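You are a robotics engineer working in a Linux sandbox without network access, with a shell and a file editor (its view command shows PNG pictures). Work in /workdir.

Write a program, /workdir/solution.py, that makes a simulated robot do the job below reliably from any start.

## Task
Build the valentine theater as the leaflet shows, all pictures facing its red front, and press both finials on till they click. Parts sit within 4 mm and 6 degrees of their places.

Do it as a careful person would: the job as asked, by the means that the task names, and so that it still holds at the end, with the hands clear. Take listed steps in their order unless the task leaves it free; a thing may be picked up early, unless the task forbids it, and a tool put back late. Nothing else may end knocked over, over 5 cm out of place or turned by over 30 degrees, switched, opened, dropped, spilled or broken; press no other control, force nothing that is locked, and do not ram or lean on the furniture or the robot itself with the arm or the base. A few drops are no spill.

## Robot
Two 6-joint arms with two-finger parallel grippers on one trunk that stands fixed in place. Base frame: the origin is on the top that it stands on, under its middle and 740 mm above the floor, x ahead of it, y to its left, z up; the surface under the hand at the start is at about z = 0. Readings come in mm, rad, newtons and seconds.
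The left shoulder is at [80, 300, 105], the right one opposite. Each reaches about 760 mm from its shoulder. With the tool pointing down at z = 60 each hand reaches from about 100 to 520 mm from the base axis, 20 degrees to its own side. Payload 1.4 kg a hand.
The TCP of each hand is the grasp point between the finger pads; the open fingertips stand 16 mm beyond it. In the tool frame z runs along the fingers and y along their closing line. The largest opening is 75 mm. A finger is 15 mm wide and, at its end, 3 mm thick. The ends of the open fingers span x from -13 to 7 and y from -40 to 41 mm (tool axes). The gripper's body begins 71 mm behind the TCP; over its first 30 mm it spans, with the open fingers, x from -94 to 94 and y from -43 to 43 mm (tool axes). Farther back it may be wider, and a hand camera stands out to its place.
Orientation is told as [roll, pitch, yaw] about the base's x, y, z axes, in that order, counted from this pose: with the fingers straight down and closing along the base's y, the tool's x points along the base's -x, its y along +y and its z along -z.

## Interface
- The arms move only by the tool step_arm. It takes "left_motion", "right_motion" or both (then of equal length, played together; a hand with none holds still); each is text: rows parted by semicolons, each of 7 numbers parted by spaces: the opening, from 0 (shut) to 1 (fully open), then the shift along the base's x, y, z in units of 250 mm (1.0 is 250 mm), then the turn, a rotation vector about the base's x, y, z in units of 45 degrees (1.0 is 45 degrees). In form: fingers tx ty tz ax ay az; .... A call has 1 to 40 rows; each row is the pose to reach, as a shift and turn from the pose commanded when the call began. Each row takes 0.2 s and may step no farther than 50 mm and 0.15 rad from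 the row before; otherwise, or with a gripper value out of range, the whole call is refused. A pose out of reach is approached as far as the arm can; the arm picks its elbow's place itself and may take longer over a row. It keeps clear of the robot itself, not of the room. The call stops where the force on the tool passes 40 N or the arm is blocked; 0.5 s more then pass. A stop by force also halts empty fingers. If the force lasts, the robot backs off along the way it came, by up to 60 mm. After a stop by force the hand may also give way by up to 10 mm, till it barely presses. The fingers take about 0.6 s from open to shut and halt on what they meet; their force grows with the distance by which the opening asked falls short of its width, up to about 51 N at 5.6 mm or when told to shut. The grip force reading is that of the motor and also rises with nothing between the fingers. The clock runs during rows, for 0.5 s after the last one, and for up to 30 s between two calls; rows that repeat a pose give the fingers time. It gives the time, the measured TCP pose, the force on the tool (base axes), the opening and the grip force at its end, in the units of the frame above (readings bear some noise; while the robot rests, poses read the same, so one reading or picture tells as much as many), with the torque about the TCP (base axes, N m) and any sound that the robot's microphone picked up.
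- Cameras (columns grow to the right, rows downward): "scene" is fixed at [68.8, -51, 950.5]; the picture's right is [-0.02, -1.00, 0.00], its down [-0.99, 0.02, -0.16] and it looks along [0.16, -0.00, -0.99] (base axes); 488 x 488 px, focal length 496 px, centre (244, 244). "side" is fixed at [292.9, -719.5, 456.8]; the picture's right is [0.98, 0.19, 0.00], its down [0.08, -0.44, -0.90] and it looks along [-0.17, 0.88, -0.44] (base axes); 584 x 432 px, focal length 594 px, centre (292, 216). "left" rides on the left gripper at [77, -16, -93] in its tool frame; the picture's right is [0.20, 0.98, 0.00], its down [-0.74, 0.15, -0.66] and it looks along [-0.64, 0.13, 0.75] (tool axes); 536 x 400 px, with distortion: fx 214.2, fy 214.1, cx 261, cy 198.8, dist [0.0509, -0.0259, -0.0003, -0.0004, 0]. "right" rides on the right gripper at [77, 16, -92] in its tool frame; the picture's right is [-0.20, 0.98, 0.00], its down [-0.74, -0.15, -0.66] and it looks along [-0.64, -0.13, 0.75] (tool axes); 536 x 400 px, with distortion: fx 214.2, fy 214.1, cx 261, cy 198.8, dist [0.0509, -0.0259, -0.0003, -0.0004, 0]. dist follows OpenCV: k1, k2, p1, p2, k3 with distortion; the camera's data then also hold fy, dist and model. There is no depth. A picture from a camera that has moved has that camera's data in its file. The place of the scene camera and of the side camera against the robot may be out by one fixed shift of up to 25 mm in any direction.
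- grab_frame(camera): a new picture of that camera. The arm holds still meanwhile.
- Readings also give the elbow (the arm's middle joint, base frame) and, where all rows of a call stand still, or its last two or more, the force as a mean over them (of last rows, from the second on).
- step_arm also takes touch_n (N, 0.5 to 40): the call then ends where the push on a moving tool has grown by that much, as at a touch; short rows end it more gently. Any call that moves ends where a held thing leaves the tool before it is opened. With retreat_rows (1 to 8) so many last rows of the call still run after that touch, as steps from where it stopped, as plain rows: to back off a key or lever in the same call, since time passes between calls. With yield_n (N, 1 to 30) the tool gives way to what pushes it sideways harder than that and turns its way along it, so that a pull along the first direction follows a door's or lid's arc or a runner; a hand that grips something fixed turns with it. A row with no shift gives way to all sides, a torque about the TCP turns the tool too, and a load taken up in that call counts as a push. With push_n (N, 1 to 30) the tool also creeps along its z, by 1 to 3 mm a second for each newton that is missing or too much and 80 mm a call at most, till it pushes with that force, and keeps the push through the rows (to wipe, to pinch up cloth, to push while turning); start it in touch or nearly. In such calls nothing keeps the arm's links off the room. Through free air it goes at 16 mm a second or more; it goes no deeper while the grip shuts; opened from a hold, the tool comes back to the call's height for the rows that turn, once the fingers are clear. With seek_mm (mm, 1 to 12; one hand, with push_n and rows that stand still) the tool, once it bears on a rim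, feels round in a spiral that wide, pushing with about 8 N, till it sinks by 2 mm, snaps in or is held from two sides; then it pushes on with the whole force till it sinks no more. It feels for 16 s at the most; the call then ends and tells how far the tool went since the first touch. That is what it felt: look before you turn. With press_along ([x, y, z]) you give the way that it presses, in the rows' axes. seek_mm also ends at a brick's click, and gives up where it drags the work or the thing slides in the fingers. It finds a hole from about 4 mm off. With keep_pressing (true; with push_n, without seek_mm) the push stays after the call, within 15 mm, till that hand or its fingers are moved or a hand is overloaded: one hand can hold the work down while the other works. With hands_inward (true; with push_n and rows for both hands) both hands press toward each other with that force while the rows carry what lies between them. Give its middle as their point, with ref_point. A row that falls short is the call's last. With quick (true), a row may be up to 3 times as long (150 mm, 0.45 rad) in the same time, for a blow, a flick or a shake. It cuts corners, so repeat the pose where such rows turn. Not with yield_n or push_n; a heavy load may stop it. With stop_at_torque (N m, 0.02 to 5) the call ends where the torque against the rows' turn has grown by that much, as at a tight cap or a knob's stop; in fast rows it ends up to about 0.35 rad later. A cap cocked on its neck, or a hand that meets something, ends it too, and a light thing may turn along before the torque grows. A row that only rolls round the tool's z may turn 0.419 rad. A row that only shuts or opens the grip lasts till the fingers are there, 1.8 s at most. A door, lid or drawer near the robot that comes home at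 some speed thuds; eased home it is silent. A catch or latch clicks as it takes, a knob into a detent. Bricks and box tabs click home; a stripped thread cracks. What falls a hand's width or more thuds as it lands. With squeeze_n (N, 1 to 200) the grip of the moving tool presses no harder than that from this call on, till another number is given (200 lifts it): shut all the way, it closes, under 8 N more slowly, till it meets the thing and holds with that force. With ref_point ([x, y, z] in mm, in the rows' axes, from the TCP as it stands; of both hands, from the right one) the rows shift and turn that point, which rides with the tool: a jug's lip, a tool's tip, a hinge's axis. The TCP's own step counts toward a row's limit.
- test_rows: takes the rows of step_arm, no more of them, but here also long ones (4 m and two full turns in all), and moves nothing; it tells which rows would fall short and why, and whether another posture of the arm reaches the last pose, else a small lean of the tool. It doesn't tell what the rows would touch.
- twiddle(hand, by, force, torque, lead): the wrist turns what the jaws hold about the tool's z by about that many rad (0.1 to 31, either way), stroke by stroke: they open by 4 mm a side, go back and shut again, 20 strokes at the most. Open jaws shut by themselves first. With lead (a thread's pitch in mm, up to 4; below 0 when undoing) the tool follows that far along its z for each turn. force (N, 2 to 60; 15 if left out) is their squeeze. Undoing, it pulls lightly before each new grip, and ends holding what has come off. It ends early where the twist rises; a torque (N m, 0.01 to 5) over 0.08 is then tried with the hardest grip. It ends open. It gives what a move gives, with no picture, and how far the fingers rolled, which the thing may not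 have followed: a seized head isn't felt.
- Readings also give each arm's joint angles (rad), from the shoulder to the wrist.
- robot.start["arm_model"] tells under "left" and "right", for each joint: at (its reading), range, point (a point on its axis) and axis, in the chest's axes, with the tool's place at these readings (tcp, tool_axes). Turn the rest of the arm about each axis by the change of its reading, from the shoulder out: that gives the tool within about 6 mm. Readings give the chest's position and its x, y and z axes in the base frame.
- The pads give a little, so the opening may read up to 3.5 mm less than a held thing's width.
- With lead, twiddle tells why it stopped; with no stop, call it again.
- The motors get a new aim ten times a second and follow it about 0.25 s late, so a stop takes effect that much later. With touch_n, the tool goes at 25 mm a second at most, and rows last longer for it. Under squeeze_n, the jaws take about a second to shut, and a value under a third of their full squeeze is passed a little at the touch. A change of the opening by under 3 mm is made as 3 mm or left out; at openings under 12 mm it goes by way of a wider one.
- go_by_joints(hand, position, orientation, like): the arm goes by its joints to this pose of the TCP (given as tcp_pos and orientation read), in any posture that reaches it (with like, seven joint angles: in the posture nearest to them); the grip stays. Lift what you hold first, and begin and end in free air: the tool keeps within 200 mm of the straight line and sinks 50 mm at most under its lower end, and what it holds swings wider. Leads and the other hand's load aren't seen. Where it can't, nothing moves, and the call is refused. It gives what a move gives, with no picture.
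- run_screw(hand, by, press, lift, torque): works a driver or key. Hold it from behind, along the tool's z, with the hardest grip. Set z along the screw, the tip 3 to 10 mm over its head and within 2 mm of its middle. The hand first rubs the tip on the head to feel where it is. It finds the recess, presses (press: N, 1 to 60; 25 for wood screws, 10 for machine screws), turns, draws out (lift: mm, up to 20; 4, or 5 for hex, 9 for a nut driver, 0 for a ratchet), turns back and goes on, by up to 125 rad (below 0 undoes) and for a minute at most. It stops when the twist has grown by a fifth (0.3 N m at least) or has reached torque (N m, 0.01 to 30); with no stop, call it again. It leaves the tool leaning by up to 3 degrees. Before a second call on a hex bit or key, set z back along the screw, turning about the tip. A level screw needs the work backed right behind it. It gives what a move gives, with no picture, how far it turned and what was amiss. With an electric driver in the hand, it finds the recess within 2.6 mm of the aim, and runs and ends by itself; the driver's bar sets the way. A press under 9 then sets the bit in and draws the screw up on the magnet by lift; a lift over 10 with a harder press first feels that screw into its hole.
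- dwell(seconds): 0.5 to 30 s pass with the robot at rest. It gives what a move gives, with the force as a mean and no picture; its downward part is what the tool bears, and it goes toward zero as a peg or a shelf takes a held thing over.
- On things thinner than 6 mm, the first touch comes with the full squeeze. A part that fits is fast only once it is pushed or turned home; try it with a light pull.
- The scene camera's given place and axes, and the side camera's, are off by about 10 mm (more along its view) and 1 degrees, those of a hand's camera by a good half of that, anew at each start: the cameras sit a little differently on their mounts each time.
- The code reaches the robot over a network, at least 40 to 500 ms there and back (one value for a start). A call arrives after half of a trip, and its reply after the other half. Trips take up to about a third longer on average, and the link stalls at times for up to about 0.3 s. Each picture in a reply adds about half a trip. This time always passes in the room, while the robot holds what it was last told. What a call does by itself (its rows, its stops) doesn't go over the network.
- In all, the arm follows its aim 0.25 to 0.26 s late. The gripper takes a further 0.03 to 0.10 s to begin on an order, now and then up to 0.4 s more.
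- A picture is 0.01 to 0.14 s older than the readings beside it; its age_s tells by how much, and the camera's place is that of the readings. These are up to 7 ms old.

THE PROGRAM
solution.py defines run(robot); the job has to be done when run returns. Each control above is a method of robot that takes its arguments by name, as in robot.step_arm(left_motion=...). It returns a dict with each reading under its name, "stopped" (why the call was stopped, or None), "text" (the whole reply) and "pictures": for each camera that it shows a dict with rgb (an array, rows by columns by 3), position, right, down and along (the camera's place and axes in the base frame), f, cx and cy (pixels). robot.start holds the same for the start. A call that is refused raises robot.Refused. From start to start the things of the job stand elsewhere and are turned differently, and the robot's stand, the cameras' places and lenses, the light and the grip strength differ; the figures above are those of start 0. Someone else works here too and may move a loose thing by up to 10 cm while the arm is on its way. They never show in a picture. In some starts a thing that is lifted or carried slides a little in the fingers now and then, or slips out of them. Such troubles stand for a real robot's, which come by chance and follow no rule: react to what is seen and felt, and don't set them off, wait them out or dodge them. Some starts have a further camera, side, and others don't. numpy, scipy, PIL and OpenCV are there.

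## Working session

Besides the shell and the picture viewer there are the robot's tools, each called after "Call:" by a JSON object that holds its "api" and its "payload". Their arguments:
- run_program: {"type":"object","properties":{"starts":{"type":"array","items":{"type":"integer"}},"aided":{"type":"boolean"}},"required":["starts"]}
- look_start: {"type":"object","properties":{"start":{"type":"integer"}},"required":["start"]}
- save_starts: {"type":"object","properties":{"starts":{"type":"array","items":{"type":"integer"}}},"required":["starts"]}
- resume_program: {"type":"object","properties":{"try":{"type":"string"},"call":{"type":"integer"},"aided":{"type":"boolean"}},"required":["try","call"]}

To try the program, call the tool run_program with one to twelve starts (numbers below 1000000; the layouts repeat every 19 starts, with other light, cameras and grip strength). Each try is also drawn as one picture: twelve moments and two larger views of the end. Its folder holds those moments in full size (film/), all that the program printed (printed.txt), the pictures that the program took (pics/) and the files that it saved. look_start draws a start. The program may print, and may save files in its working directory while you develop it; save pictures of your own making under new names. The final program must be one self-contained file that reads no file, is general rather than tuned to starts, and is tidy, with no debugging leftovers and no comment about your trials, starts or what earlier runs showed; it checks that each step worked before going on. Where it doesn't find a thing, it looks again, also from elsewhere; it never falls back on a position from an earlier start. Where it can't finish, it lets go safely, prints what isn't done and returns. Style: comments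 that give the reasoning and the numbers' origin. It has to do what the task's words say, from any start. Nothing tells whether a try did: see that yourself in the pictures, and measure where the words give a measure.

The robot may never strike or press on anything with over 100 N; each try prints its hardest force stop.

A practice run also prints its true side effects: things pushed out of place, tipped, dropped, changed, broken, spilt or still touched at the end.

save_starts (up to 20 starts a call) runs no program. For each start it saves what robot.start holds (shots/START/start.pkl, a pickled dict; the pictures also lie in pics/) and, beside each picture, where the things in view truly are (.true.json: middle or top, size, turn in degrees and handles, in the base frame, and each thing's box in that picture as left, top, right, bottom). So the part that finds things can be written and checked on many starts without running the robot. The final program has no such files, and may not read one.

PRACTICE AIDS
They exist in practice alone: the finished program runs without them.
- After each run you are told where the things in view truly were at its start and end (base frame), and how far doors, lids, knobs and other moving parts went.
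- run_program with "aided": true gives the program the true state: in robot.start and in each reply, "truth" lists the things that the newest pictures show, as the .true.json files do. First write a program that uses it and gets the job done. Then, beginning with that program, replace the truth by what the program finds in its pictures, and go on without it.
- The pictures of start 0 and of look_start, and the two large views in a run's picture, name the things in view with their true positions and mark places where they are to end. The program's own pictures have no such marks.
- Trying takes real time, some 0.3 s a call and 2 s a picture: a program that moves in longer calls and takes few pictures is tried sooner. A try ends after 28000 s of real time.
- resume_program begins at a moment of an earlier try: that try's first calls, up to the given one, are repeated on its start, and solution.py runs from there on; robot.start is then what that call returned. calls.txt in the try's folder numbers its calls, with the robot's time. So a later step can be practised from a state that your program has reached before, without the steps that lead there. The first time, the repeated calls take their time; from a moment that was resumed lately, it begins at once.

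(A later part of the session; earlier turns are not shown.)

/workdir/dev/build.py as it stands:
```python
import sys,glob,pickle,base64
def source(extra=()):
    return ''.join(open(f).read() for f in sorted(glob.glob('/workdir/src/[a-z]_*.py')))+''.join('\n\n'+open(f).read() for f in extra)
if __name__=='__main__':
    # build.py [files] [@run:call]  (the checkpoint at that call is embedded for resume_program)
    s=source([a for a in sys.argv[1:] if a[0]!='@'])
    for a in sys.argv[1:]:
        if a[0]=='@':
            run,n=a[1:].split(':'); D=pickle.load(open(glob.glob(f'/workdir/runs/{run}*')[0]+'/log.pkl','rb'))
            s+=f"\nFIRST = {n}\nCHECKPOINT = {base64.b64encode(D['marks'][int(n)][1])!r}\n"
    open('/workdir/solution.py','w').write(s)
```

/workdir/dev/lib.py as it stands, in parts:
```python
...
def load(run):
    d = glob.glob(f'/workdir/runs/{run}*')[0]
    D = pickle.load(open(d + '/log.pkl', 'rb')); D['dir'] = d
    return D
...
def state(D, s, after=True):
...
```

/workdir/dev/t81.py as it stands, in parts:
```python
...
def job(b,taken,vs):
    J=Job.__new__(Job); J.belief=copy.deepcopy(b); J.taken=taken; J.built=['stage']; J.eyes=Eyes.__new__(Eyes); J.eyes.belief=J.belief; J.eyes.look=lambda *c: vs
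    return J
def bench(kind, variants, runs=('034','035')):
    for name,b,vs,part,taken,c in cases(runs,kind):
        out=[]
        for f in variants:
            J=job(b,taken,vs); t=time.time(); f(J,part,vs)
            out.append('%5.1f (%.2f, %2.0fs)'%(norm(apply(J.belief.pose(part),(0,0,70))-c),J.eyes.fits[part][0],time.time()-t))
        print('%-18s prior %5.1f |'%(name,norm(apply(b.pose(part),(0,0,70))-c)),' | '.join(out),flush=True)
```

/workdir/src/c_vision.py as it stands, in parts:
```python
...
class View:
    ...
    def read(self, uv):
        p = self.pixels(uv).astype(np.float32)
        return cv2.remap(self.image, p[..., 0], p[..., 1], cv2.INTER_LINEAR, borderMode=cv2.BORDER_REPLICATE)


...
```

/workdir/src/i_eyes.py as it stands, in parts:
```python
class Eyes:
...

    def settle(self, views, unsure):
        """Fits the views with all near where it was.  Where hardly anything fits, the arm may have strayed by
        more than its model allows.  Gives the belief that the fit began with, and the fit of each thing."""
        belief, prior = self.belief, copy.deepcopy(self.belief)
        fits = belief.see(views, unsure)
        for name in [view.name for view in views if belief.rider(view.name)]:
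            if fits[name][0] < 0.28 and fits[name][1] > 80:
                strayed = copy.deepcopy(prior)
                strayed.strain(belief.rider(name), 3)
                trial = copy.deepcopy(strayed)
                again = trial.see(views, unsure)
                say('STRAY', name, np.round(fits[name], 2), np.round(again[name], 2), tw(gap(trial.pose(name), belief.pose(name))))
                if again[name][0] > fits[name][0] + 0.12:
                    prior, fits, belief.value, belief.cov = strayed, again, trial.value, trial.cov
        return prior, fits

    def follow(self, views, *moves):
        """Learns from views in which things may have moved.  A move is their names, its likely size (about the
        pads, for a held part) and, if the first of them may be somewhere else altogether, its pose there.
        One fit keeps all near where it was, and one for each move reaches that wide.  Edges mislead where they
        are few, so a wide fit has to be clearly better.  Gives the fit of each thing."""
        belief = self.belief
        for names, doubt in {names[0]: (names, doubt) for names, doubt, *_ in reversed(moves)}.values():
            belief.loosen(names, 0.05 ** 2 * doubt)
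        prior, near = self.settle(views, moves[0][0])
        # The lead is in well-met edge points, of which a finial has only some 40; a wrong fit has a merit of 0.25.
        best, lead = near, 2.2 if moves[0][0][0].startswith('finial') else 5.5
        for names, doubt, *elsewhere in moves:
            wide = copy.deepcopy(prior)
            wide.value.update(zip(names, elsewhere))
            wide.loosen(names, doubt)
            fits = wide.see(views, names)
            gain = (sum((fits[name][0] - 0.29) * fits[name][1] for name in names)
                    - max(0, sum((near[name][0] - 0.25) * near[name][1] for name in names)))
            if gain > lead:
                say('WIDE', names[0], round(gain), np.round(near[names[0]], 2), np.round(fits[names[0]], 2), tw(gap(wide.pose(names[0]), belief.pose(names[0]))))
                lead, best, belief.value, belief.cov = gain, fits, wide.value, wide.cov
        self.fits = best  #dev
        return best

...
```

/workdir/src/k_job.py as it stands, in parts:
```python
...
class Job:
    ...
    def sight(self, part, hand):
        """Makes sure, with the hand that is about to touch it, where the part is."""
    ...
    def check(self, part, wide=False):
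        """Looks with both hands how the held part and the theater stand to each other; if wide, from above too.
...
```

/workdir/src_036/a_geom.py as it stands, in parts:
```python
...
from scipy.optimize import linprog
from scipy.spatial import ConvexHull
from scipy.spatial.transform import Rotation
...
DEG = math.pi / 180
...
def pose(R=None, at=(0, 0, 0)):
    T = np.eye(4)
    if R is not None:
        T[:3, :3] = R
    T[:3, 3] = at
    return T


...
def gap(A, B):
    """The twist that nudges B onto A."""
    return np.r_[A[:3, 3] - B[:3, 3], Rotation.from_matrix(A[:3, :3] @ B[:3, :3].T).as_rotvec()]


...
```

```bash
cd /workdir; export OMP_NUM_THREADS=1; sed -i 's/from scipy.spatial import ConvexHull/from scipy.spatial import ConvexHull, cKDTree/' src/a_geom.py; sed -i 's/def settle(self, views, unsure)/def fit_near(self, views, unsure)/; s/self.settle(views, moves/self.fit_near(views, moves/' src/i_eyes.py; sed -n 1,55p src/i_eyes.py; cat > dev/t96.py <<'E'
exec(open('/workdir/dev/t81.py').read())
def say(*a):
    if a[0] in('STRAY','WIDE'): print('     ',*a)
def tw(t): return np.r_[t[:3],t[3:]/DEG]
for run,n,part in (('036_start154',167,'wall_b'),('036_start148',172,'wall_b'),('036_start153',100,'wall_a')):
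    D=load(run); s=next(s for s in D['states'] if s['n']==n); b,vs=state(D,s,after=False)
    for setbacks in (0,1):
        J=job(b,None,vs); J.setbacks=setbacks; J.last_seen={}; J.sight(part,vs[0].name.split()[0])
        print(run,n,setbacks,tw(gap(J.belief.pose(part),b.pose(part))),np.round(J.eyes.fits[part],2),np.round(J.eyes.fits[vs[0].name],2))
E
python3 dev/t96.py; ls dev/t8*.py; cat dev/t83.py 2>/dev/null | head -30
```

```text
class Eyes:
    """Chooses where to look from, and looks."""

    def __init__(self, hands):
        self.hands, self.belief = hands, hands.belief

    def look(self, *cameras):
        return [self.hands.view(camera) for camera in cameras]

    def fit_near(self, views, unsure):
        """Fits the views with all near where it was.  Where hardly anything fits, the arm may have strayed by
        more than its model allows.  Gives the belief that the fit began with, and the fit of each thing."""
        belief, prior = self.belief, copy.deepcopy(self.belief)
        fits = belief.see(views, unsure)
        for name in [view.name for view in views if belief.rider(view.name)]:
            if fits[name][0] < 0.28 and fits[name][1] > 80:
                strayed = copy.deepcopy(prior)
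                strayed.strain(belief.rider(name), 3)
                trial = copy.deepcopy(strayed)
                again = trial.see(views, unsure)
                say('STRAY', name, np.round(fits[name], 2), np.round(again[name], 2), tw(gap(trial.pose(name), belief.pose(name))))
                if again[name][0] > fits[name][0] + 0.12:
                    prior, fits, belief.value, belief.cov = strayed, again, trial.value, trial.cov
        return prior, fits

    def follow(self, views, *moves):
        """Learns from views in which things may have moved.  A move is their names, its likely size (about the
        pads, for a held part) and, if the first of them may be somewhere else altogether, its pose there.
        One fit keeps all near where it was, and one for each move reaches that wide.  Edges mislead where they
        are few, so a wide fit has to be clearly better.  Gives the fit of each thing."""
        belief = self.belief
        for names, doubt in {names[0]: (names, doubt) for names, doubt, *_ in reversed(moves)}.values():
            belief.loosen(names, 0.05 ** 2 * doubt)
        prior, near = self.fit_near(views, moves[0][0])
        # The lead is in well-met edge points, of which a finial has only some 40; a wrong fit has a merit of 0.25.
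        best, lead = near, 2.2 if moves[0][0][0].startswith('finial') else 5.5
        for names, doubt, *elsewhere in moves:
            wide = copy.deepcopy(prior)
            wide.value.update(zip(names, elsewhere))
            wide.loosen(names, doubt)
            fits = wide.see(views, names)
            gain = (sum((fits[name][0] - 0.29) * fits[name][1] for name in names)
                    - max(0, sum((near[name][0] - 0.25) * near[name][1] for name in names)))
            if gain > lead:
                say('WIDE', names[0], round(gain), np.round(near[names[0]], 2), np.round(fits[names[0]], 2), tw(gap(wide.pose(names[0]), belief.pose(names[0]))))
                lead, best, belief.value, belief.cov = gain, fits, wide.value, wide.cov
        self.fits = best  #dev
        return best

    def vantages(self, hand, target, distances, margin, count, more=(), lowest=0):
        """Tool poses from which the hand's camera has the target before it, clear of the fingers, each at the
        first of these distances at which there is room."""
        belief, rng, found = self.belief, self.belief.rng, []
        space, eye = self.hands.space(hand, more=more), belief.value[hand + ' camera'][:3, 3]
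      STRAY left camera [  0.17 340.33] [  0.46 397.  ] [-0.6  -3.86 -0.1  -0.06 -0.06 -0.07]
036_start154 167 0 [ 0.03 -0.03  0.01 -0.02  0.    0.04] [  0.58 201.  ] [  0.46 397.  ]
      STRAY left camera [  0.17 340.33] [  0.46 397.  ] [-0.6  -3.86 -0.1  -0.06 -0.06 -0.07]
036_start154 167 1 [ 0.03 -0.03  0.01 -0.02  0.    0.04] [  0.58 201.  ] [  0.46 397.  ]
036_start148 172 0 [ 0.02  0.13  0.01  0.   -0.01 -0.04] [ 0.33 76.  ] [  0.36 260.  ]
036_start148 172 1 [ 0.02  0.13  0.01  0.   -0.01 -0.04] [ 0.33 76.  ] [  0.36 260.  ]
036_start153 100 0 [-0.12  0.1  -0.01  0.03 -0.01  0.01] [ 0.34 89.  ] [  0.66 594.27]
036_start153 100 1 [-0.12  0.1  -0.01  0.03 -0.01  0.01] [ 0.34 89.  ] [  0.66 594.27]
dev/t80.py
dev/t81.py
```

```bash
cd /workdir; export OMP_NUM_THREADS=1; cat > dev/t97.py <<'E'
exec(open('/workdir/dev/t81.py').read())
bench('check',[lambda J,p,vs: J.check(p)], runs=(sys.argv[1],))
E
(timeout 560 python3 dev/t97.py 034 > tmp/bA.txt 2>&1 &); timeout 560 python3 dev/t97.py 035 > tmp/bB.txt 2>&1; sleep 20; cat tmp/bA.txt tmp/bB.txt
```

```text
034_start132@72    prior  16.6 |   0.6 (0.66, 19s)
034_start132@139   prior  27.6 |   1.0 (0.62, 24s)
/034_start33@73    prior   0.9 |   0.6 (0.68,  7s)
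/034_start33@137   prior   0.7 |   0.5 (0.66,  7s)
/034_start33@192   prior   1.1 |   0.7 (0.76,  6s)
/034_start33@256   prior   0.8 |   0.4 (0.75,  5s)
/034_start58@71    prior  29.4 |   1.0 (0.72, 33s)
/034_start58@144   prior   0.6 |   0.3 (0.70,  8s)
/034_start58@203   prior  20.3 |   0.4 (0.74, 16s)
/034_start58@488   prior  21.1 |   0.5 (0.76, 10s)
/034_start88@71    prior   0.4 |   0.2 (0.77,  8s)
/034_start88@144   prior   0.7 |   0.6 (0.71,  9s)
035_start127@74    prior   1.2 |   0.9 (0.69,  7s)
035_start127@143   prior  31.6 |   1.2 (0.65, 30s)
035_start127@212   prior  22.6 |   0.5 (0.77, 18s)
035_start132@102   prior  22.3 |   0.6 (0.75, 14s)
035_start137@52    prior   1.1 |   0.9 (0.76,  5s)
035_start137@126   prior  30.2 |   0.9 (0.70, 33s)
035_start137@190   prior   0.4 |   0.3 (0.71,  7s)
035_start140@56    prior   0.7 |   0.6 (0.74,  7s)
035_start140@129   prior  28.4 |  21.8 (0.41, 14s)
035_start140@245   prior   0.9 |   0.9 (0.69, 10s)
035_start143@81    prior  26.0 |   1.0 (0.65, 13s)
035_start143@151   prior  15.4 |   9.5 (0.57,  9s)
/035_start58@90    prior   1.0 |   0.5 (0.75,  6s)
/035_start58@165   prior  27.5 |   0.6 (0.66, 24s)
/035_start58@244   prior   0.6 |   0.3 (0.73,  8s)
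/035_start58@373   prior   1.0 |   0.9 (0.78,  6s)
```

```bash
cd /workdir; rm -rf src_037; cp -r src src_037; python3 dev/final.py; wc -l solution.py; awk '{ if (length($0)>120) print FILENAME": "FNR": "length($0) }' solution.py; python3 -m pyflakes solution.py 2>/dev/null | head; grep -n "say(\|mark(\|#dev\|open(\|truth" solution.py | head; python3 -c "import ast;ast.parse(open('solution.py').read())"; cp solution.py tmp/final_037.py
```

```text
undefined set()
never read {'run', '_', '__init__'}
attributes never read set()
2147 lines, longest 120 over 130: 0
2147 solution.py
```

Call:
{"api": "run_program", "payload": {"starts": [156,157,158,159,160,161,162,163,164,165,166,167]}}

```text
start 156: the program ran to its end; ended at 1597 s after 816 calls; force stops 0; side effects: none; picture: runs/037_start156/film.png
truly, at the start (base frame, mm): grooved side wall middle [417.0, 240.0, 76.0], turned -90.0 degrees; grooved side wall middle [417.0, 320.0, 76.0], turned -90.0 degrees; red scenery card middle [393.0, -105.0, 60.0], turned -90.0 degrees; pink scenery card middle [317.0, -105.0, 60.0], turned -90.0 degrees; green scenery card middle [470.0, -105.0, 60.0], turned -90.0 degrees; yellow scenery card middle [355.0, -105.0, 60.0], turned -90.0 degrees; blue scenery card middle [434.0, -105.0, 60.0], turned -90.0 degrees; theater roof middle [209.0, 326.0, 17.0], turned -82.0 degrees; gold heart crest middle [245.0, -172.0, 35.0], turned -90.0 degrees; cat actor figure middle [245.0, -98.0, 43.0], turned -90.0 degrees; gold finial middle [257.0, -59.0, 16.0], turned -98.0 degrees; gold finial middle [218.0, -35.0, 23.0], turned -90.0 degrees; theater stage middle [343.0, 90.0, 16.0], turned -90.0 degrees; theater board middle [345.0, 90.0,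 10.0], turned -90.0 degrees; tea towel middle [343.0, 527.0, 22.0], its own corners [[479.0, 541.0, 1.0], [359.0, 589.0, 1.0], [216.0, 443.0, 1.0], [323.0, 580.0, 30.0]], 20% lying open; theater leaflet middle [610.0, 90.0, 133.0], turned -90.0 degrees
truly, at the end (base frame, mm): grooved side wall middle [355.0, 27.0, 82.0], turned 90.0 degrees; grooved side wall middle [355.0, 154.0, 82.0], turned -90.0 degrees; red scenery card middle [311.0, 91.0, 80.0], turned -90.0 degrees; pink scenery card middle [334.0, 91.0, 80.0], turned -90.0 degrees; green scenery card middle [355.0, 91.0, 80.0], turned -90.0 degrees; yellow scenery card middle [378.0, 91.0, 80.0], turned -90.0 degrees; blue scenery card middle [400.0, 91.0, 80.0], turned -90.0 degrees; theater roof middle [355.0, 90.0, 146.0], turned -90.0 degrees; gold heart crest middle [355.0, 90.0, 169.0], turned -91.0 degrees; cat actor figure middle [275.0, 59.0, 49.0], turned -91.0 degrees; gold finial middle [355.0, 157.0, 157.0], turned -144.0 degrees; gold finial middle [355.0, 24.0, 157.0], turned -86.0 degrees; tea towel middle [343.0, 527.0, 22.0], its own corners [[479.0, 541.0, 1.0], [359.0, 589.0, 1.0], [216.0, 443.0, 1.0], [323.0, 580.0, 30.0]], 20% lying open
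Setback: a part slipped out of the right hand.
The theater is built.

start 157: the program ran to its end; ended at 1448 s after 799 calls; force stops 0; side effects: none; picture: runs/037_start157/film.png
truly, at the start (base frame, mm): grooved side wall middle [417.0, 290.0, 76.0], turned -90.0 degrees; grooved side wall middle [417.0, 370.0, 76.0], turned -90.0 degrees; red scenery card middle [393.0, -55.0, 60.0], turned -90.0 degrees; pink scenery card middle [317.0, -55.0, 60.0], turned -90.0 degrees; green scenery card middle [469.0, -55.0, 60.0], turned -90.0 degrees; yellow scenery card middle [355.0, -55.0, 60.0], turned -90.0 degrees; blue scenery card middle [434.0, -55.0, 60.0], turned -90.0 degrees; theater roof middle [257.0, 340.0, 17.0], turned -90.0 degrees; gold heart crest middle [245.0, -122.0, 35.0], turned -90.0 degrees; cat actor figure middle [245.0, -48.0, 43.0], turned -90.0 degrees; gold finial middle [270.0, 15.0, 23.0], turned -90.0 degrees; gold finial middle [218.0, 15.0, 23.0], turned -90.0 degrees; theater stage middle [343.0, 140.0, 16.0], turned -90.0 degrees; theater board middle [345.0, 140.0, 10.0], turned -90.0 degrees; theater leaflet middle [615.0, 128.0, 133.0], turned -90.0 degrees; tea towel middle [343.0, 577.0, 22.0], its own corners [[479.0, 591.0, 1.0], [359.0, 639.0, 1.0], [216.0, 493.0, 1.0], [323.0, 630.0, 30.0]], 20% lying open
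truly, at the end (base frame, mm): grooved side wall middle [356.0, 77.0, 82.0], turned 90.0 degrees; grooved side wall middle [355.0, 204.0, 82.0], turned -90.0 degrees; red scenery card middle [311.0, 141.0, 80.0], turned -90.0 degrees; pink scenery card middle [333.0, 141.0, 80.0], turned -90.0 degrees; green scenery card middle [355.0, 141.0, 80.0], turned -90.0 degrees; yellow scenery card middle [377.0, 141.0, 80.0], turned -90.0 degrees; blue scenery card middle [399.0, 141.0, 80.0], turned -90.0 degrees; theater roof middle [355.0, 141.0, 146.0], turned -90.0 degrees; gold heart crest middle [355.0, 140.0, 169.0], turned -90.0 degrees; cat actor figure middle [275.0, 109.0, 49.0], turned -90.0 degrees; gold finial middle [355.0, 206.0, 157.0], turned -44.0 degrees; gold finial middle [356.0, 74.0, 157.0], turned -92.0 degrees; tea towel middle [343.0, 577.0, 22.0], its own corners [[479.0, 591.0, 1.0], [359.0, 639.0, 1.0], [216.0, 493.0, 1.0], [323.0, 630.0, 30.0]], 20% lying open; theater stage middle [343.0, 140.0, 16.0], turned -90.0 degrees; theater board middle [345.0, 140.0, 10.0], turned -90.0 degrees
The theater is built.

start 158: the program ran to its end; ended at 1573 s after 891 calls; force stops 0; side effects: none; picture: runs/037_start158/film.png
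truly, at the start (base frame, mm): grooved side wall middle [367.0, 90.0, 76.0], turned -90.0 degrees; grooved side wall middle [367.0, 170.0, 76.0], turned -90.0 degrees; red scenery card middle [343.0, -255.0, 60.0], turned -90.0 degrees; pink scenery card middle [267.0, -255.0, 60.0], turned -90.0 degrees; green scenery card middle [419.0, -255.0, 60.0], turned -90.0 degrees; yellow scenery card middle [305.0, -255.0, 60.0], turned -90.0 degrees; blue scenery card middle [384.0, -255.0, 60.0], turned -90.0 degrees; theater roof middle [207.0, 140.0, 17.0], turned -90.0 degrees; gold heart crest middle [195.0, -322.0, 35.0], turned -90.0 degrees; cat actor figure middle [195.0, -248.0, 43.0], turned -90.0 degrees; gold finial middle [208.0, -170.0, 16.0], turned -124.0 degrees; gold finial middle [168.0, -185.0, 23.0], turned -90.0 degrees; tea towel middle [293.0, 377.0, 22.0], its own corners [[429.0, 391.0, 1.0], [309.0, 439.0, 1.0], [166.0, 293.0, 1.0], [273.0, 430.0, 30.0]], 20% lying open; theater stage middle [293.0, -60.0, 16.0], turned -90.0 degrees; theater board middle [295.0, -60.0, 10.0], turned -90.0 degrees; theater leaflet middle [564.0, -56.0, 133.0], turned -91.0 degrees
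truly, at the end (base frame, mm): grooved side wall middle [305.0, -124.0, 82.0], turned 90.0 degrees; grooved side wall middle [305.0, 4.0, 82.0], turned -90.0 degrees; red scenery card middle [261.0, -61.0, 80.0], turned -90.0 degrees; pink scenery card middle [283.0, -61.0, 80.0], turned -90.0 degrees; green scenery card middle [305.0, -61.0, 80.0], turned -90.0 degrees; yellow scenery card middle [327.0, -61.0, 80.0], turned -90.0 degrees; blue scenery card middle [349.0, -61.0, 80.0], turned -90.0 degrees; theater roof middle [305.0, -60.0, 146.0], turned -90.0 degrees; gold heart crest middle [305.0, -61.0, 169.0], turned -90.0 degrees; cat actor figure middle [225.0, -92.0, 49.0], turned -90.0 degrees; gold finial middle [305.0, 6.0, 157.0], turned 107.0 degrees; gold finial middle [305.0, -126.0, 157.0], turned -52.0 degrees; tea towel middle [293.0, 377.0, 22.0], its own corners [[429.0, 391.0, 1.0], [309.0, 439.0, 1.0], [166.0, 293.0, 1.0], [273.0, 430.0, 30.0]], 20% lying open
The theater is built.

start 159: the program ran to its end; ended at 1369 s after 768 calls; force stops 0; side effects: none; picture: runs/037_start159/film.png
truly, at the start (base frame, mm): grooved side wall middle [417.0, 190.0, 76.0], turned -90.0 degrees; grooved side wall middle [417.0, 270.0, 76.0], turned -90.0 degrees; red scenery card middle [393.0, -155.0, 60.0], turned -90.0 degrees; pink scenery card middle [317.0, -155.0, 60.0], turned -90.0 degrees; green scenery card middle [470.0, -155.0, 60.0], turned -90.0 degrees; yellow scenery card middle [355.0, -155.0, 60.0], turned -90.0 degrees; blue scenery card middle [434.0, -155.0, 60.0], turned -90.0 degrees; theater roof middle [230.0, 277.0, 17.0], turned -18.0 degrees; gold heart crest middle [245.0, -222.0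, 35.0], turned -90.0 degrees; cat actor figure middle [245.0, -148.0, 43.0], turned -90.0 degrees; gold finial middle [278.0, -101.0, 16.0], turned -122.0 degrees; gold finial middle [218.0, -85.0, 23.0], turned -90.0 degrees; tea towel middle [343.0, 477.0, 22.0], its own corners [[479.0, 491.0, 1.0], [359.0, 539.0, 1.0], [216.0, 393.0, 1.0], [323.0, 530.0, 30.0]], 20% lying open; theater stage middle [343.0, 40.0, 16.0], turned -90.0 degrees; theater board middle [345.0, 40.0, 10.0], turned -90.0 degrees; theater leaflet middle [610.0, 40.0, 133.0], turned -90.0 degrees
truly, at the end (base frame, mm): grooved side wall middle [355.0, -24.0, 82.0], turned 90.0 degrees; grooved side wall middle [355.0, 104.0, 82.0], turned -90.0 degrees; red scenery card middle [311.0, 40.0, 80.0], turned -90.0 degrees; pink scenery card middle [333.0, 40.0, 80.0], turned -90.0 degrees; green scenery card middle [355.0, 40.0, 80.0], turned -90.0 degrees; yellow scenery card middle [377.0, 40.0, 80.0], turned -90.0 degrees; blue scenery card middle [399.0, 40.0, 80.0], turned -90.0 degrees; theater roof middle [355.0, 40.0, 146.0], turned -90.0 degrees; gold heart crest middle [355.0, 40.0, 169.0], turned -89.0 degrees; cat actor figure middle [275.0, 9.0, 49.0], turned -90.0 degrees; gold finial middle [355.0, 107.0, 157.0], turned 176.0 degrees; gold finial middle [355.0, -26.0, 157.0], turned -165.0 degrees; tea towel middle [343.0, 477.0, 22.0], its own corners [[479.0, 491.0, 1.0], [359.0, 539.0, 1.0], [216.0, 393.0, 1.0], [323.0, 530.0, 30.0]], 20% lying open
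The theater is built.

start 160: the program ran to its end; ended at 1553 s after 880 calls; force stops 0; side effects: none; picture: runs/037_start160/film.png
truly, at the start (base frame, mm): grooved side wall middle [417.0, 90.0, 76.0], turned -90.0 degrees; grooved side wall middle [417.0, 170.0, 76.0], turned -90.0 degrees; red scenery card middle [393.0, -255.0, 60.0], turned -90.0 degrees; pink scenery card middle [317.0, -255.0, 60.0], turned -90.0 degrees; green scenery card middle [469.0, -255.0, 60.0], turned -90.0 degrees; yellow scenery card middle [355.0, -255.0, 60.0], turned -90.0 degrees; blue scenery card middle [434.0, -255.0, 60.0], turned -90.0 degrees; theater roof middle [257.0, 140.0, 17.0], turned -90.0 degrees; gold heart crest middle [245.0, -322.0, 35.0], turned -90.0 degrees; cat actor figure middle [245.0, -248.0, 43.0], turned -90.0 degrees; gold finial middle [272.0, -202.0, 16.0], turned 134.0 degrees; gold finial middle [218.0, -185.0, 23.0], turned -90.0 degrees; tea towel middle [343.0, 377.0, 22.0], its own corners [[479.0, 391.0, 1.0], [359.0, 439.0, 1.0], [216.0, 293.0, 1.0], [323.0, 430.0, 30.0]], 20% lying open; theater stage middle [343.0, -60.0, 16.0], turned -90.0 degrees; theater board middle [345.0, -60.0, 10.0], turned -90.0 degrees; theater leaflet middle [610.0, -60.0, 133.0], turned -90.0 degrees
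truly, at the end (base frame, mm): grooved side wall middle [356.0, -124.0, 82.0], turned 90.0 degrees; grooved side wall middle [356.0, 4.0, 82.0], turned -90.0 degrees; red scenery card middle [312.0, -61.0, 80.0], turned -90.0 degrees; pink scenery card middle [334.0, -61.0, 80.0], turned -90.0 degrees; green scenery card middle [356.0, -61.0, 80.0], turned -90.0 degrees; yellow scenery card middle [378.0, -61.0, 80.0], turned -90.0 degrees; blue scenery card middle [400.0, -61.0, 80.0], turned -90.0 degrees; theater roof middle [355.0, -60.0, 146.0], turned -90.0 degrees; gold heart crest middle [356.0, -60.0, 169.0], turned -90.0 degrees; cat actor figure middle [276.0, -91.0, 49.0], turned -90.0 degrees; gold finial middle [356.0, 6.0, 157.0], turned -162.0 degrees; gold finial middle [356.0, -126.0, 157.0], turned -85.0 degrees; tea towel middle [343.0, 377.0, 22.0], its own corners [[479.0, 391.0, 1.0], [359.0, 439.0, 1.0], [216.0, 293.0, 1.0], [323.0, 430.0, 30.0]], 20% lying open
Setback: the wall_a has slid in the fingers.
The theater is built.

start 161: the program ran to its end; ended at 1385 s after 787 calls; force stops 0; side effects: none; picture: runs/037_start161/film.png
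truly, at the start (base frame, mm): grooved side wall middle [417.0, 190.0, 76.0], turned -90.0 degrees; grooved side wall middle [417.0, 270.0, 76.0], turned -90.0 degrees; red scenery card middle [393.0, -155.0, 60.0], turned -90.0 degrees; pink scenery card middle [317.0, -155.0, 60.0], turned -90.0 degrees; green scenery card middle [469.0, -155.0, 60.0], turned -90.0 degrees; yellow scenery card middle [355.0, -155.0, 60.0], turned -90.0 degrees; blue scenery card middle [434.0, -155.0, 60.0], turned -90.0 degrees; theater roof middle [257.0, 240.0, 17.0], turned -90.0 degrees; gold heart crest middle [245.0, -222.0, 35.0], turned -90.0 degrees; cat actor figure middle [245.0, -148.0, 43.0], turned -90.0 degrees; gold finial middle [260.0, -105.0, 16.0], turned -62.0 degrees; gold finial middle [218.0, -85.0, 23.0], turned -90.0 degrees; tea towel middle [343.0, 477.0, 22.0], its own corners [[479.0, 491.0, 1.0], [359.0, 539.0, 1.0], [216.0, 393.0, 1.0], [323.0, 530.0, 30.0]], 20% lying open; theater stage middle [343.0, 40.0, 16.0], turned -90.0 degrees; theater board middle [345.0, 40.0, 10.0], turned -90.0 degrees; theater leaflet middle [614.0, 41.0, 133.0], turned -91.0 degrees
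truly, at the end (base frame, mm): grooved side wall middle [355.0, -24.0, 82.0], turned 90.0 degrees; grooved side wall middle [355.0, 104.0, 82.0], turned -90.0 degrees; red scenery card middle [311.0, 40.0, 80.0], turned -91.0 degrees; pink scenery card middle [333.0, 40.0, 80.0], turned -90.0 degrees; green scenery card middle [355.0, 40.0, 80.0], turned -90.0 degrees; yellow scenery card middle [377.0, 40.0, 80.0], turned -90.0 degrees; blue scenery card middle [399.0, 40.0, 80.0], turned -90.0 degrees; theater roof middle [355.0, 40.0, 146.0], turned -91.0 degrees; gold heart crest middle [355.0, 40.0, 169.0], turned -91.0 degrees; cat actor figure middle [275.0, 9.0, 49.0], turned -91.0 degrees; gold finial middle [355.0, 106.0, 157.0], turned 86.0 degrees; gold finial middle [355.0, -27.0, 157.0], turned 178.0 degrees; tea towel middle [343.0, 477.0, 22.0], its own corners [[479.0, 491.0, 1.0], [359.0, 539.0, 1.0], [216.0, 393.0, 1.0], [323.0, 530.0, 30.0]], 20% lying open
The theater is built.

start 162: the program ran to its end; ended at 1558 s after 771 calls; force stops 0; side effects: none; picture: runs/037_start162/film.png
truly, at the start (base frame, mm): grooved side wall middle [417.0, 190.0, 76.0], turned -90.0 degrees; grooved side wall middle [417.0, 270.0, 76.0], turned -90.0 degrees; red scenery card middle [393.0, -155.0, 60.0], turned -90.0 degrees; pink scenery card middle [317.0, -155.0, 60.0], turned -90.0 degrees; green scenery card middle [469.0, -155.0, 60.0], turned -90.0 degrees; yellow scenery card middle [355.0, -155.0, 60.0], turned -90.0 degrees; blue scenery card middle [434.0, -155.0, 60.0], turned -90.0 degrees; theater roof middle [257.0, 240.0, 17.0], turned -90.0 degrees; gold heart crest middle [245.0, -222.0, 35.0],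 turned -90.0 degrees; cat actor figure middle [245.0, -148.0, 43.0], turned -90.0 degrees; gold finial middle [259.0, -106.0, 16.0], turned -107.0 degrees; gold finial middle [218.0, -85.0, 23.0], turned -90.0 degrees; tea towel middle [343.0, 477.0, 22.0], its own corners [[479.0, 491.0, 1.0], [359.0, 539.0, 1.0], [216.0, 393.0, 1.0], [323.0, 530.0, 30.0]], 20% lying open; theater stage middle [343.0, 40.0, 16.0], turned -90.0 degrees; theater board middle [345.0, 40.0, 10.0], turned -90.0 degrees; theater leaflet middle [612.0, 39.0, 133.0], turned -90.0 degrees
truly, at the end (base frame, mm): grooved side wall middle [355.0, -24.0, 82.0], turned 90.0 degrees; grooved side wall middle [355.0, 104.0, 82.0], turned -90.0 degrees; red scenery card middle [311.0, 40.0, 80.0], turned -90.0 degrees; pink scenery card middle [333.0, 40.0, 80.0], turned -90.0 degrees; green scenery card middle [355.0, 40.0, 80.0], turned -90.0 degrees; yellow scenery card middle [377.0, 40.0, 80.0], turned -90.0 degrees; blue scenery card middle [399.0, 40.0, 80.0], turned -90.0 degrees; theater roof middle [355.0, 40.0, 146.0], turned -90.0 degrees; gold heart crest middle [355.0, 40.0, 169.0], turned -90.0 degrees; cat actor figure middle [275.0, 9.0, 49.0], turned -90.0 degrees; gold finial middle [355.0, 106.0, 157.0], turned -148.0 degrees; gold finial middle [355.0, -26.0, 157.0], turned -168.0 degrees; tea towel middle [343.0, 477.0, 22.0], its own corners [[479.0, 491.0, 1.0], [359.0, 539.0, 1.0], [216.0, 393.0, 1.0], [323.0, 530.0, 30.0]], 20% lying open
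Setback: the wall_a has slid in the fingers.
The theater is built.

start 163: the program ran to its end; ended at 1641 s after 838 calls; force stops 0; side effects: none; picture: runs/037_start163/film.png
truly, at the start (base frame, mm): grooved side wall middle [417.0, 240.0, 76.0], turned -90.0 degrees; grooved side wall middle [417.0, 320.0, 76.0], turned -90.0 degrees; red scenery card middle [393.0, -105.0, 60.0], turned -90.0 degrees; pink scenery card middle [317.0, -105.0, 60.0], turned -90.0 degrees; green scenery card middle [469.0, -105.0, 60.0], turned -90.0 degrees; yellow scenery card middle [355.0, -105.0, 60.0], turned -90.0 degrees; blue scenery card middle [434.0, -105.0, 60.0], turned -90.0 degrees; theater roof middle [257.0, 290.0, 17.0], turned -90.0 degrees; gold heart crest middle [245.0, -172.0, 35.0], turned -90.0 degrees; cat actor figure middle [245.0, -98.0, 43.0], turned -90.0 degrees; gold finial middle [270.0, -35.0, 23.0], turned -90.0 degrees; gold finial middle [218.0, -35.0, 23.0], turned -90.0 degrees; theater stage middle [343.0, 90.0, 16.0], turned -90.0 degrees; theater board middle [345.0, 90.0, 10.0], turned -90.0 degrees; tea towel middle [343.0, 527.0, 22.0], its own corners [[479.0, 541.0, 1.0], [359.0, 589.0, 1.0], [216.0, 443.0, 1.0], [323.0, 580.0, 30.0]], 20% lying open; theater leaflet middle [610.0, 90.0, 133.0], turned -90.0 degrees
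truly, at the end (base frame, mm): grooved side wall middle [355.0, 26.0, 82.0], turned 90.0 degrees; grooved side wall middle [355.0, 154.0, 82.0], turned -90.0 degrees; red scenery card middle [311.0, 91.0, 80.0], turned -90.0 degrees; pink scenery card middle [333.0, 91.0, 80.0], turned -90.0 degrees; green scenery card middle [355.0, 91.0, 80.0], turned -90.0 degrees; yellow scenery card middle [377.0, 91.0, 80.0], turned -90.0 degrees; blue scenery card middle [399.0, 91.0, 80.0], turned -90.0 degrees; theater roof middle [355.0, 90.0, 146.0], turned -90.0 degrees; gold heart crest middle [355.0, 91.0, 169.0], turned -90.0 degrees; cat actor figure middle [275.0, 59.0, 49.0], turned -90.0 degrees; gold finial middle [355.0, 157.0, 157.0], turned -138.0 degrees; gold finial middle [355.0, 24.0, 157.0], turned -82.0 degrees; tea towel middle [343.0, 527.0, 22.0], its own corners [[479.0, 541.0, 1.0], [359.0, 589.0, 1.0], [216.0, 443.0, 1.0], [323.0, 580.0, 30.0]], 20% lying open
Setback: the finial_a is not where it was seen.
The theater is built.

start 164: the program ran to its end; ended at 1537 s after 769 calls; force stops 0; side effects: none; picture: runs/037_start164/film.png
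truly, at the start (base frame, mm): grooved side wall middle [417.0, 190.0, 76.0], turned -90.0 degrees; grooved side wall middle [417.0, 270.0, 76.0], turned -90.0 degrees; red scenery card middle [393.0, -155.0, 60.0], turned -90.0 degrees; pink scenery card middle [317.0, -155.0, 60.0], turned -90.0 degrees; green scenery card middle [469.0, -155.0, 60.0], turned -90.0 degrees; yellow scenery card middle [355.0, -155.0, 60.0], turned -90.0 degrees; blue scenery card middle [434.0, -155.0, 60.0], turned -90.0 degrees; theater roof middle [257.0, 240.0, 17.0], turned -90.0 degrees; gold heart crest middle [245.0, -222.0, 35.0], turned -90.0 degrees; cat actor figure middle [245.0, -148.0, 43.0], turned -90.0 degrees; gold finial middle [270.0, -85.0, 23.0], turned -90.0 degrees; gold finial middle [218.0, -85.0, 23.0], turned -90.0 degrees; tea towel middle [343.0, 477.0, 22.0], its own corners [[479.0, 491.0, 1.0], [359.0, 539.0, 1.0], [216.0, 393.0, 1.0], [323.0, 530.0, 30.0]], 20% lying open; theater stage middle [343.0, 40.0, 16.0], turned -90.0 degrees; theater board middle [345.0, 40.0, 10.0], turned -90.0 degrees; theater leaflet middle [610.0, 40.0, 133.0], turned -90.0 degrees
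truly, at the end (base frame, mm): grooved side wall middle [355.0, -24.0, 82.0], turned 90.0 degrees; grooved side wall middle [355.0, 104.0, 82.0], turned -90.0 degrees; red scenery card middle [311.0, 40.0, 80.0], turned -90.0 degrees; pink scenery card middle [334.0, 40.0, 80.0], turned -90.0 degrees; green scenery card middle [356.0, 40.0, 80.0], turned -90.0 degrees; yellow scenery card middle [378.0, 40.0, 80.0], turned -90.0 degrees; blue scenery card middle [400.0, 40.0, 80.0], turned -90.0 degrees; theater roof middle [355.0, 40.0, 146.0], turned -90.0 degrees; gold heart crest middle [355.0, 40.0, 169.0], turned -91.0 degrees; cat actor figure middle [275.0, 9.0, 49.0], turned -91.0 degrees; gold finial middle [355.0, 106.0, 157.0], turned -88.0 degrees; gold finial middle [355.0, -26.0, 157.0], turned -163.0 degrees; tea towel middle [343.0, 477.0, 22.0], its own corners [[479.0, 491.0, 1.0], [359.0, 539.0, 1.0], [216.0, 393.0, 1.0], [323.0, 530.0, 30.0]], 20% lying open
The theater is built.

start 165: the program ran to its end; ended at 1486 s after 761 calls; force stops 0; side effects: none; picture: runs/037_start165/film.png
truly, at the start (base frame, mm): grooved side wall middle [367.0, 140.0, 76.0], turned -90.0 degrees; grooved side wall middle [367.0, 220.0, 76.0], turned -90.0 degrees; red scenery card middle [343.0, -205.0, 60.0], turned -90.0 degrees; pink scenery card middle [267.0, -205.0, 60.0], turned -90.0 degrees; green scenery card middle [419.0, -205.0, 60.0], turned -90.0 degrees; yellow scenery card middle [305.0, -205.0, 60.0], turned -90.0 degrees; blue scenery card middle [384.0, -205.0, 60.0], turned -90.0 degrees; theater roof middle [207.0, 190.0, 17.0], turned -90.0 degrees; gold heart crest middle [195.0, -272.0, 35.0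], turned -90.0 degrees; cat actor figure middle [195.0, -198.0, 43.0], turned -90.0 degrees; gold finial middle [220.0, -135.0, 23.0], turned -90.0 degrees; gold finial middle [168.0, -135.0, 23.0], turned -90.0 degrees; tea towel middle [293.0, 427.0, 22.0], its own corners [[429.0, 441.0, 1.0], [309.0, 489.0, 1.0], [166.0, 343.0, 1.0], [273.0, 480.0, 30.0]], 20% lying open; theater stage middle [293.0, -10.0, 16.0], turned -90.0 degrees; theater board middle [295.0, -10.0, 10.0], turned -90.0 degrees; theater leaflet middle [560.0, -10.0, 133.0], turned -90.0 degrees
truly, at the end (base frame, mm): grooved side wall middle [305.0, -74.0, 82.0], turned 90.0 degrees; grooved side wall middle [305.0, 54.0, 82.0], turned -90.0 degrees; red scenery card middle [261.0, -10.0, 80.0], turned -90.0 degrees; pink scenery card middle [283.0, -10.0, 80.0], turned -90.0 degrees; yellow scenery card middle [327.0, -10.0, 80.0], turned -90.0 degrees; blue scenery card middle [349.0, -11.0, 80.0], turned -90.0 degrees; theater roof middle [305.0, -10.0, 146.0], turned -90.0 degrees; gold heart crest middle [305.0, -11.0, 169.0], turned -90.0 degrees; cat actor figure middle [225.0, -41.0, 49.0], turned -89.0 degrees; gold finial middle [305.0, 56.0, 157.0], turned -71.0 degrees; gold finial middle [305.0, -76.0, 157.0], turned -73.0 degrees; tea towel middle [293.0, 427.0, 22.0], its own corners [[429.0, 441.0, 1.0], [309.0, 489.0, 1.0], [166.0, 343.0, 1.0], [273.0, 480.0, 30.0]], 20% lying open
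The theater is built.

start 166: the program ran to its end; ended at 1351 s after 790 calls; force stops 0; side effects: none; picture: runs/037_start166/film.png
truly, at the start (base frame, mm): grooved side wall middle [417.0, 240.0, 76.0], turned -90.0 degrees; grooved side wall middle [417.0, 320.0, 76.0], turned -90.0 degrees; red scenery card middle [393.0, -105.0, 60.0], turned -90.0 degrees; pink scenery card middle [317.0, -105.0, 60.0], turned -90.0 degrees; green scenery card middle [469.0, -105.0, 60.0], turned -90.0 degrees; yellow scenery card middle [355.0, -105.0, 60.0], turned -90.0 degrees; blue scenery card middle [434.0, -105.0, 60.0], turned -90.0 degrees; theater roof middle [257.0, 290.0, 17.0], turned -90.0 degrees; gold heart crest middle [245.0, -172.0, 35.0], turned -90.0 degrees; cat actor figure middle [245.0, -98.0, 43.0], turned -90.0 degrees; gold finial middle [270.0, -35.0, 23.0], turned -90.0 degrees; gold finial middle [218.0, -35.0, 23.0], turned -90.0 degrees; theater stage middle [343.0, 90.0, 16.0], turned -90.0 degrees; theater board middle [345.0, 90.0, 10.0], turned -90.0 degrees; tea towel middle [343.0, 527.0, 22.0], its own corners [[479.0, 541.0, 1.0], [359.0, 589.0, 1.0], [216.0, 443.0, 1.0], [323.0, 580.0, 30.0]], 20% lying open; theater leaflet middle [610.0, 90.0, 133.0], turned -90.0 degrees
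truly, at the end (base frame, mm): grooved side wall middle [355.0, 27.0, 82.0], turned 90.0 degrees; grooved side wall middle [355.0, 154.0, 82.0], turned -90.0 degrees; red scenery card middle [312.0, 91.0, 80.0], turned -90.0 degrees; pink scenery card middle [334.0, 91.0, 80.0], turned -90.0 degrees; green scenery card middle [355.0, 91.0, 80.0], turned -90.0 degrees; yellow scenery card middle [377.0, 91.0, 80.0], turned -90.0 degrees; blue scenery card middle [399.0, 91.0, 80.0], turned -90.0 degrees; theater roof middle [355.0, 90.0, 146.0], turned -90.0 degrees; gold heart crest middle [355.0, 90.0, 169.0], turned -90.0 degrees; cat actor figure middle [275.0, 59.0, 49.0], turned -90.0 degrees; gold finial middle [355.0, 157.0, 157.0], turned -178.0 degrees; gold finial middle [355.0, 24.0, 157.0], turned -88.0 degrees; tea towel middle [343.0, 527.0, 22.0], its own corners [[479.0, 541.0, 1.0], [359.0, 589.0, 1.0], [216.0, 443.0, 1.0], [323.0, 580.0, 30.0]], 20% lying open
The theater is built.

start 167: the program ran to its end; ended at 1453 s after 798 calls; force stops 0; side effects: none; picture: runs/037_start167/film.png
truly, at the start (base frame, mm): grooved side wall middle [417.0, 190.0, 76.0], turned -90.0 degrees; grooved side wall middle [417.0, 270.0, 76.0], turned -90.0 degrees; red scenery card middle [393.0, -155.0, 60.0], turned -90.0 degrees; pink scenery card middle [317.0, -155.0, 60.0], turned -90.0 degrees; green scenery card middle [469.0, -155.0, 60.0], turned -90.0 degrees; yellow scenery card middle [355.0, -155.0, 60.0], turned -90.0 degrees; blue scenery card middle [434.0, -155.0, 60.0], turned -90.0 degrees; theater roof middle [257.0, 240.0, 17.0], turned -90.0 degrees; gold heart crest middle [245.0, -222.0, 35.0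], turned -90.0 degrees; cat actor figure middle [245.0, -148.0, 43.0], turned -90.0 degrees; gold finial middle [270.0, -85.0, 23.0], turned -90.0 degrees; gold finial middle [218.0, -85.0, 23.0], turned -90.0 degrees; tea towel middle [343.0, 477.0, 22.0], its own corners [[479.0, 491.0, 1.0], [359.0, 539.0, 1.0], [216.0, 393.0, 1.0], [323.0, 530.0, 30.0]], 20% lying open; theater stage middle [343.0, 40.0, 16.0], turned -90.0 degrees; theater board middle [345.0, 40.0, 10.0], turned -90.0 degrees; theater leaflet middle [610.0, 40.0, 133.0], turned -90.0 degrees
truly, at the end (base frame, mm): grooved side wall middle [356.0, -24.0, 82.0], turned 90.0 degrees; grooved side wall middle [356.0, 104.0, 82.0], turned -90.0 degrees; red scenery card middle [311.0, 40.0, 80.0], turned -90.0 degrees; pink scenery card middle [333.0, 40.0, 80.0], turned -90.0 degrees; green scenery card middle [356.0, 39.0, 80.0], turned -90.0 degrees; yellow scenery card middle [378.0, 39.0, 80.0], turned -90.0 degrees; blue scenery card middle [399.0, 39.0, 80.0], turned -90.0 degrees; theater roof middle [355.0, 40.0, 146.0], turned -90.0 degrees; gold heart crest middle [355.0, 39.0, 169.0], turned -90.0 degrees; cat actor figure middle [275.0, 9.0, 49.0], turned -90.0 degrees; gold finial middle [356.0, 106.0, 157.0], turned -90.0 degrees; gold finial middle [356.0, -26.0, 157.0], turned -175.0 degrees; tea towel middle [343.0, 477.0, 22.0], its own corners [[479.0, 491.0, 1.0], [359.0, 539.0, 1.0], [216.0, 393.0, 1.0], [323.0, 530.0, 30.0]], 20% lying open
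The theater is built.
```

```bash
cd /workdir; cmp solution.py tmp/final_037.py && echo "solution.py is the file that ran"; ls runs/037_start165 runs/037_start165/film; ls runs/037_start165/pics | sort -n | tail -8; grep -n -i "left the\|slip\|thud\|stopped" runs/037_start156/calls.txt | cut -c1-200 | head; head -3 runs/037_start156/calls.txt | cut -c1-200; cat dev/replay.py
```

```text
solution.py is the file that ran
runs/037_start165:
calls.txt
film
film.png
pics
printed.txt
solution.py

runs/037_start165/film:
00_0s.png
01_62s.png
02_126s.png
03_188s.png
04_304s.png
05_478s.png
06_698s.png
07_879s.png
08_1044s.png
09_1140s.png
10_1317s.png
11_1486s.png
788_left.json
788_left.png
789_right.json
789_right.png
809_left.json
809_left.png
810_right.json
810_right.png
1 3.7 s step_arm
2 7.5 s step_arm
3 9.4 s step_arm
# replay.py run start lastpic : the arms' calibration from the saved pictures alone
exec(open('/workdir/dev/lib.py').read())
def say(*a): pass
run,k,last=sys.argv[1],int(sys.argv[2]),int(sys.argv[3])
start=pickle.load(open(f'/workdir/shots/{k}/start.pkl','rb')); R=Dummy(start)
b=Belief(); H=Hands(R,b); find_board(b,R)
mount={h: inv(tool_reading(start,h))@View(h,start['pictures'][h]).T for h in SIDE}
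d=glob.glob(f'/workdir/runs/{run}*')[0]
files=sorted(glob.glob(d+'/pics/*.png'),key=lambda s:int(os.path.basename(s).split('_')[0])); cnt=dict(left=0,right=0)
park={h:np.array((SIDE[h]*0.65,-0.25,1.5,1.17,0,0)) for h in SIDE}
for f in files:
    n,c=os.path.basename(f)[:-4].split('_'); n=int(n)
    if n==0 or n>last: continue
    p=json.load(open(f[:-4]+'.json')); p['rgb']=cv2.imread(f)[:,:,::-1].copy(); v=View(c+' camera',p)
    if c=='scene':
        for h in SIDE: b.read_arm(h,park[h],34)
        b.see([v]); 
        if 'wall_a' in b.value: b.forget('wall_a')
        continue
    T=v.T@inv(mount[c]); cal=cnt[c]<4
    b.read_arm(OTHER[c],park[OTHER[c]],34)
    b.read_arm(c,solve(FIRST_JOINT[c],T),(OPEN,25,50,OPEN)[cnt[c]] if cal else 34); cnt[c]+=1
    before=b.tool(c); m0=None
    if cal: m0=b.see([v],names=[f'{c} finger {s}' for s in (-1,1)])[v.name]
    sd=np.sqrt(np.diag(b.tool_rows(c)@b.cov@b.tool_rows(c).T))
    m=b.see([v])[v.name]; g=gap(b.tool(c),before)
    print(n,c,'read',T[:3,3].round(),'true',b.tool(c)[:3,3].round(1),'hd %.0f'%heading(b.tool(c)),'fingers',None if m0 is None else round(m0[0],2),'fit %.2f'%m[0],'surprise',np.r_[g[:3],g[3:]/DEG].round(1),'sd',sd[:3].round(1))
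    if len(sys.argv)>4 and str(n) in sys.argv[4:]: ims=globals().setdefault('ims',[]); ims.append(overlay(b,v,s=1.4))
print({h:b.value[h+' joints'].round(3) for h in SIDE})
if len(sys.argv)>4: mont(ims,2)
```

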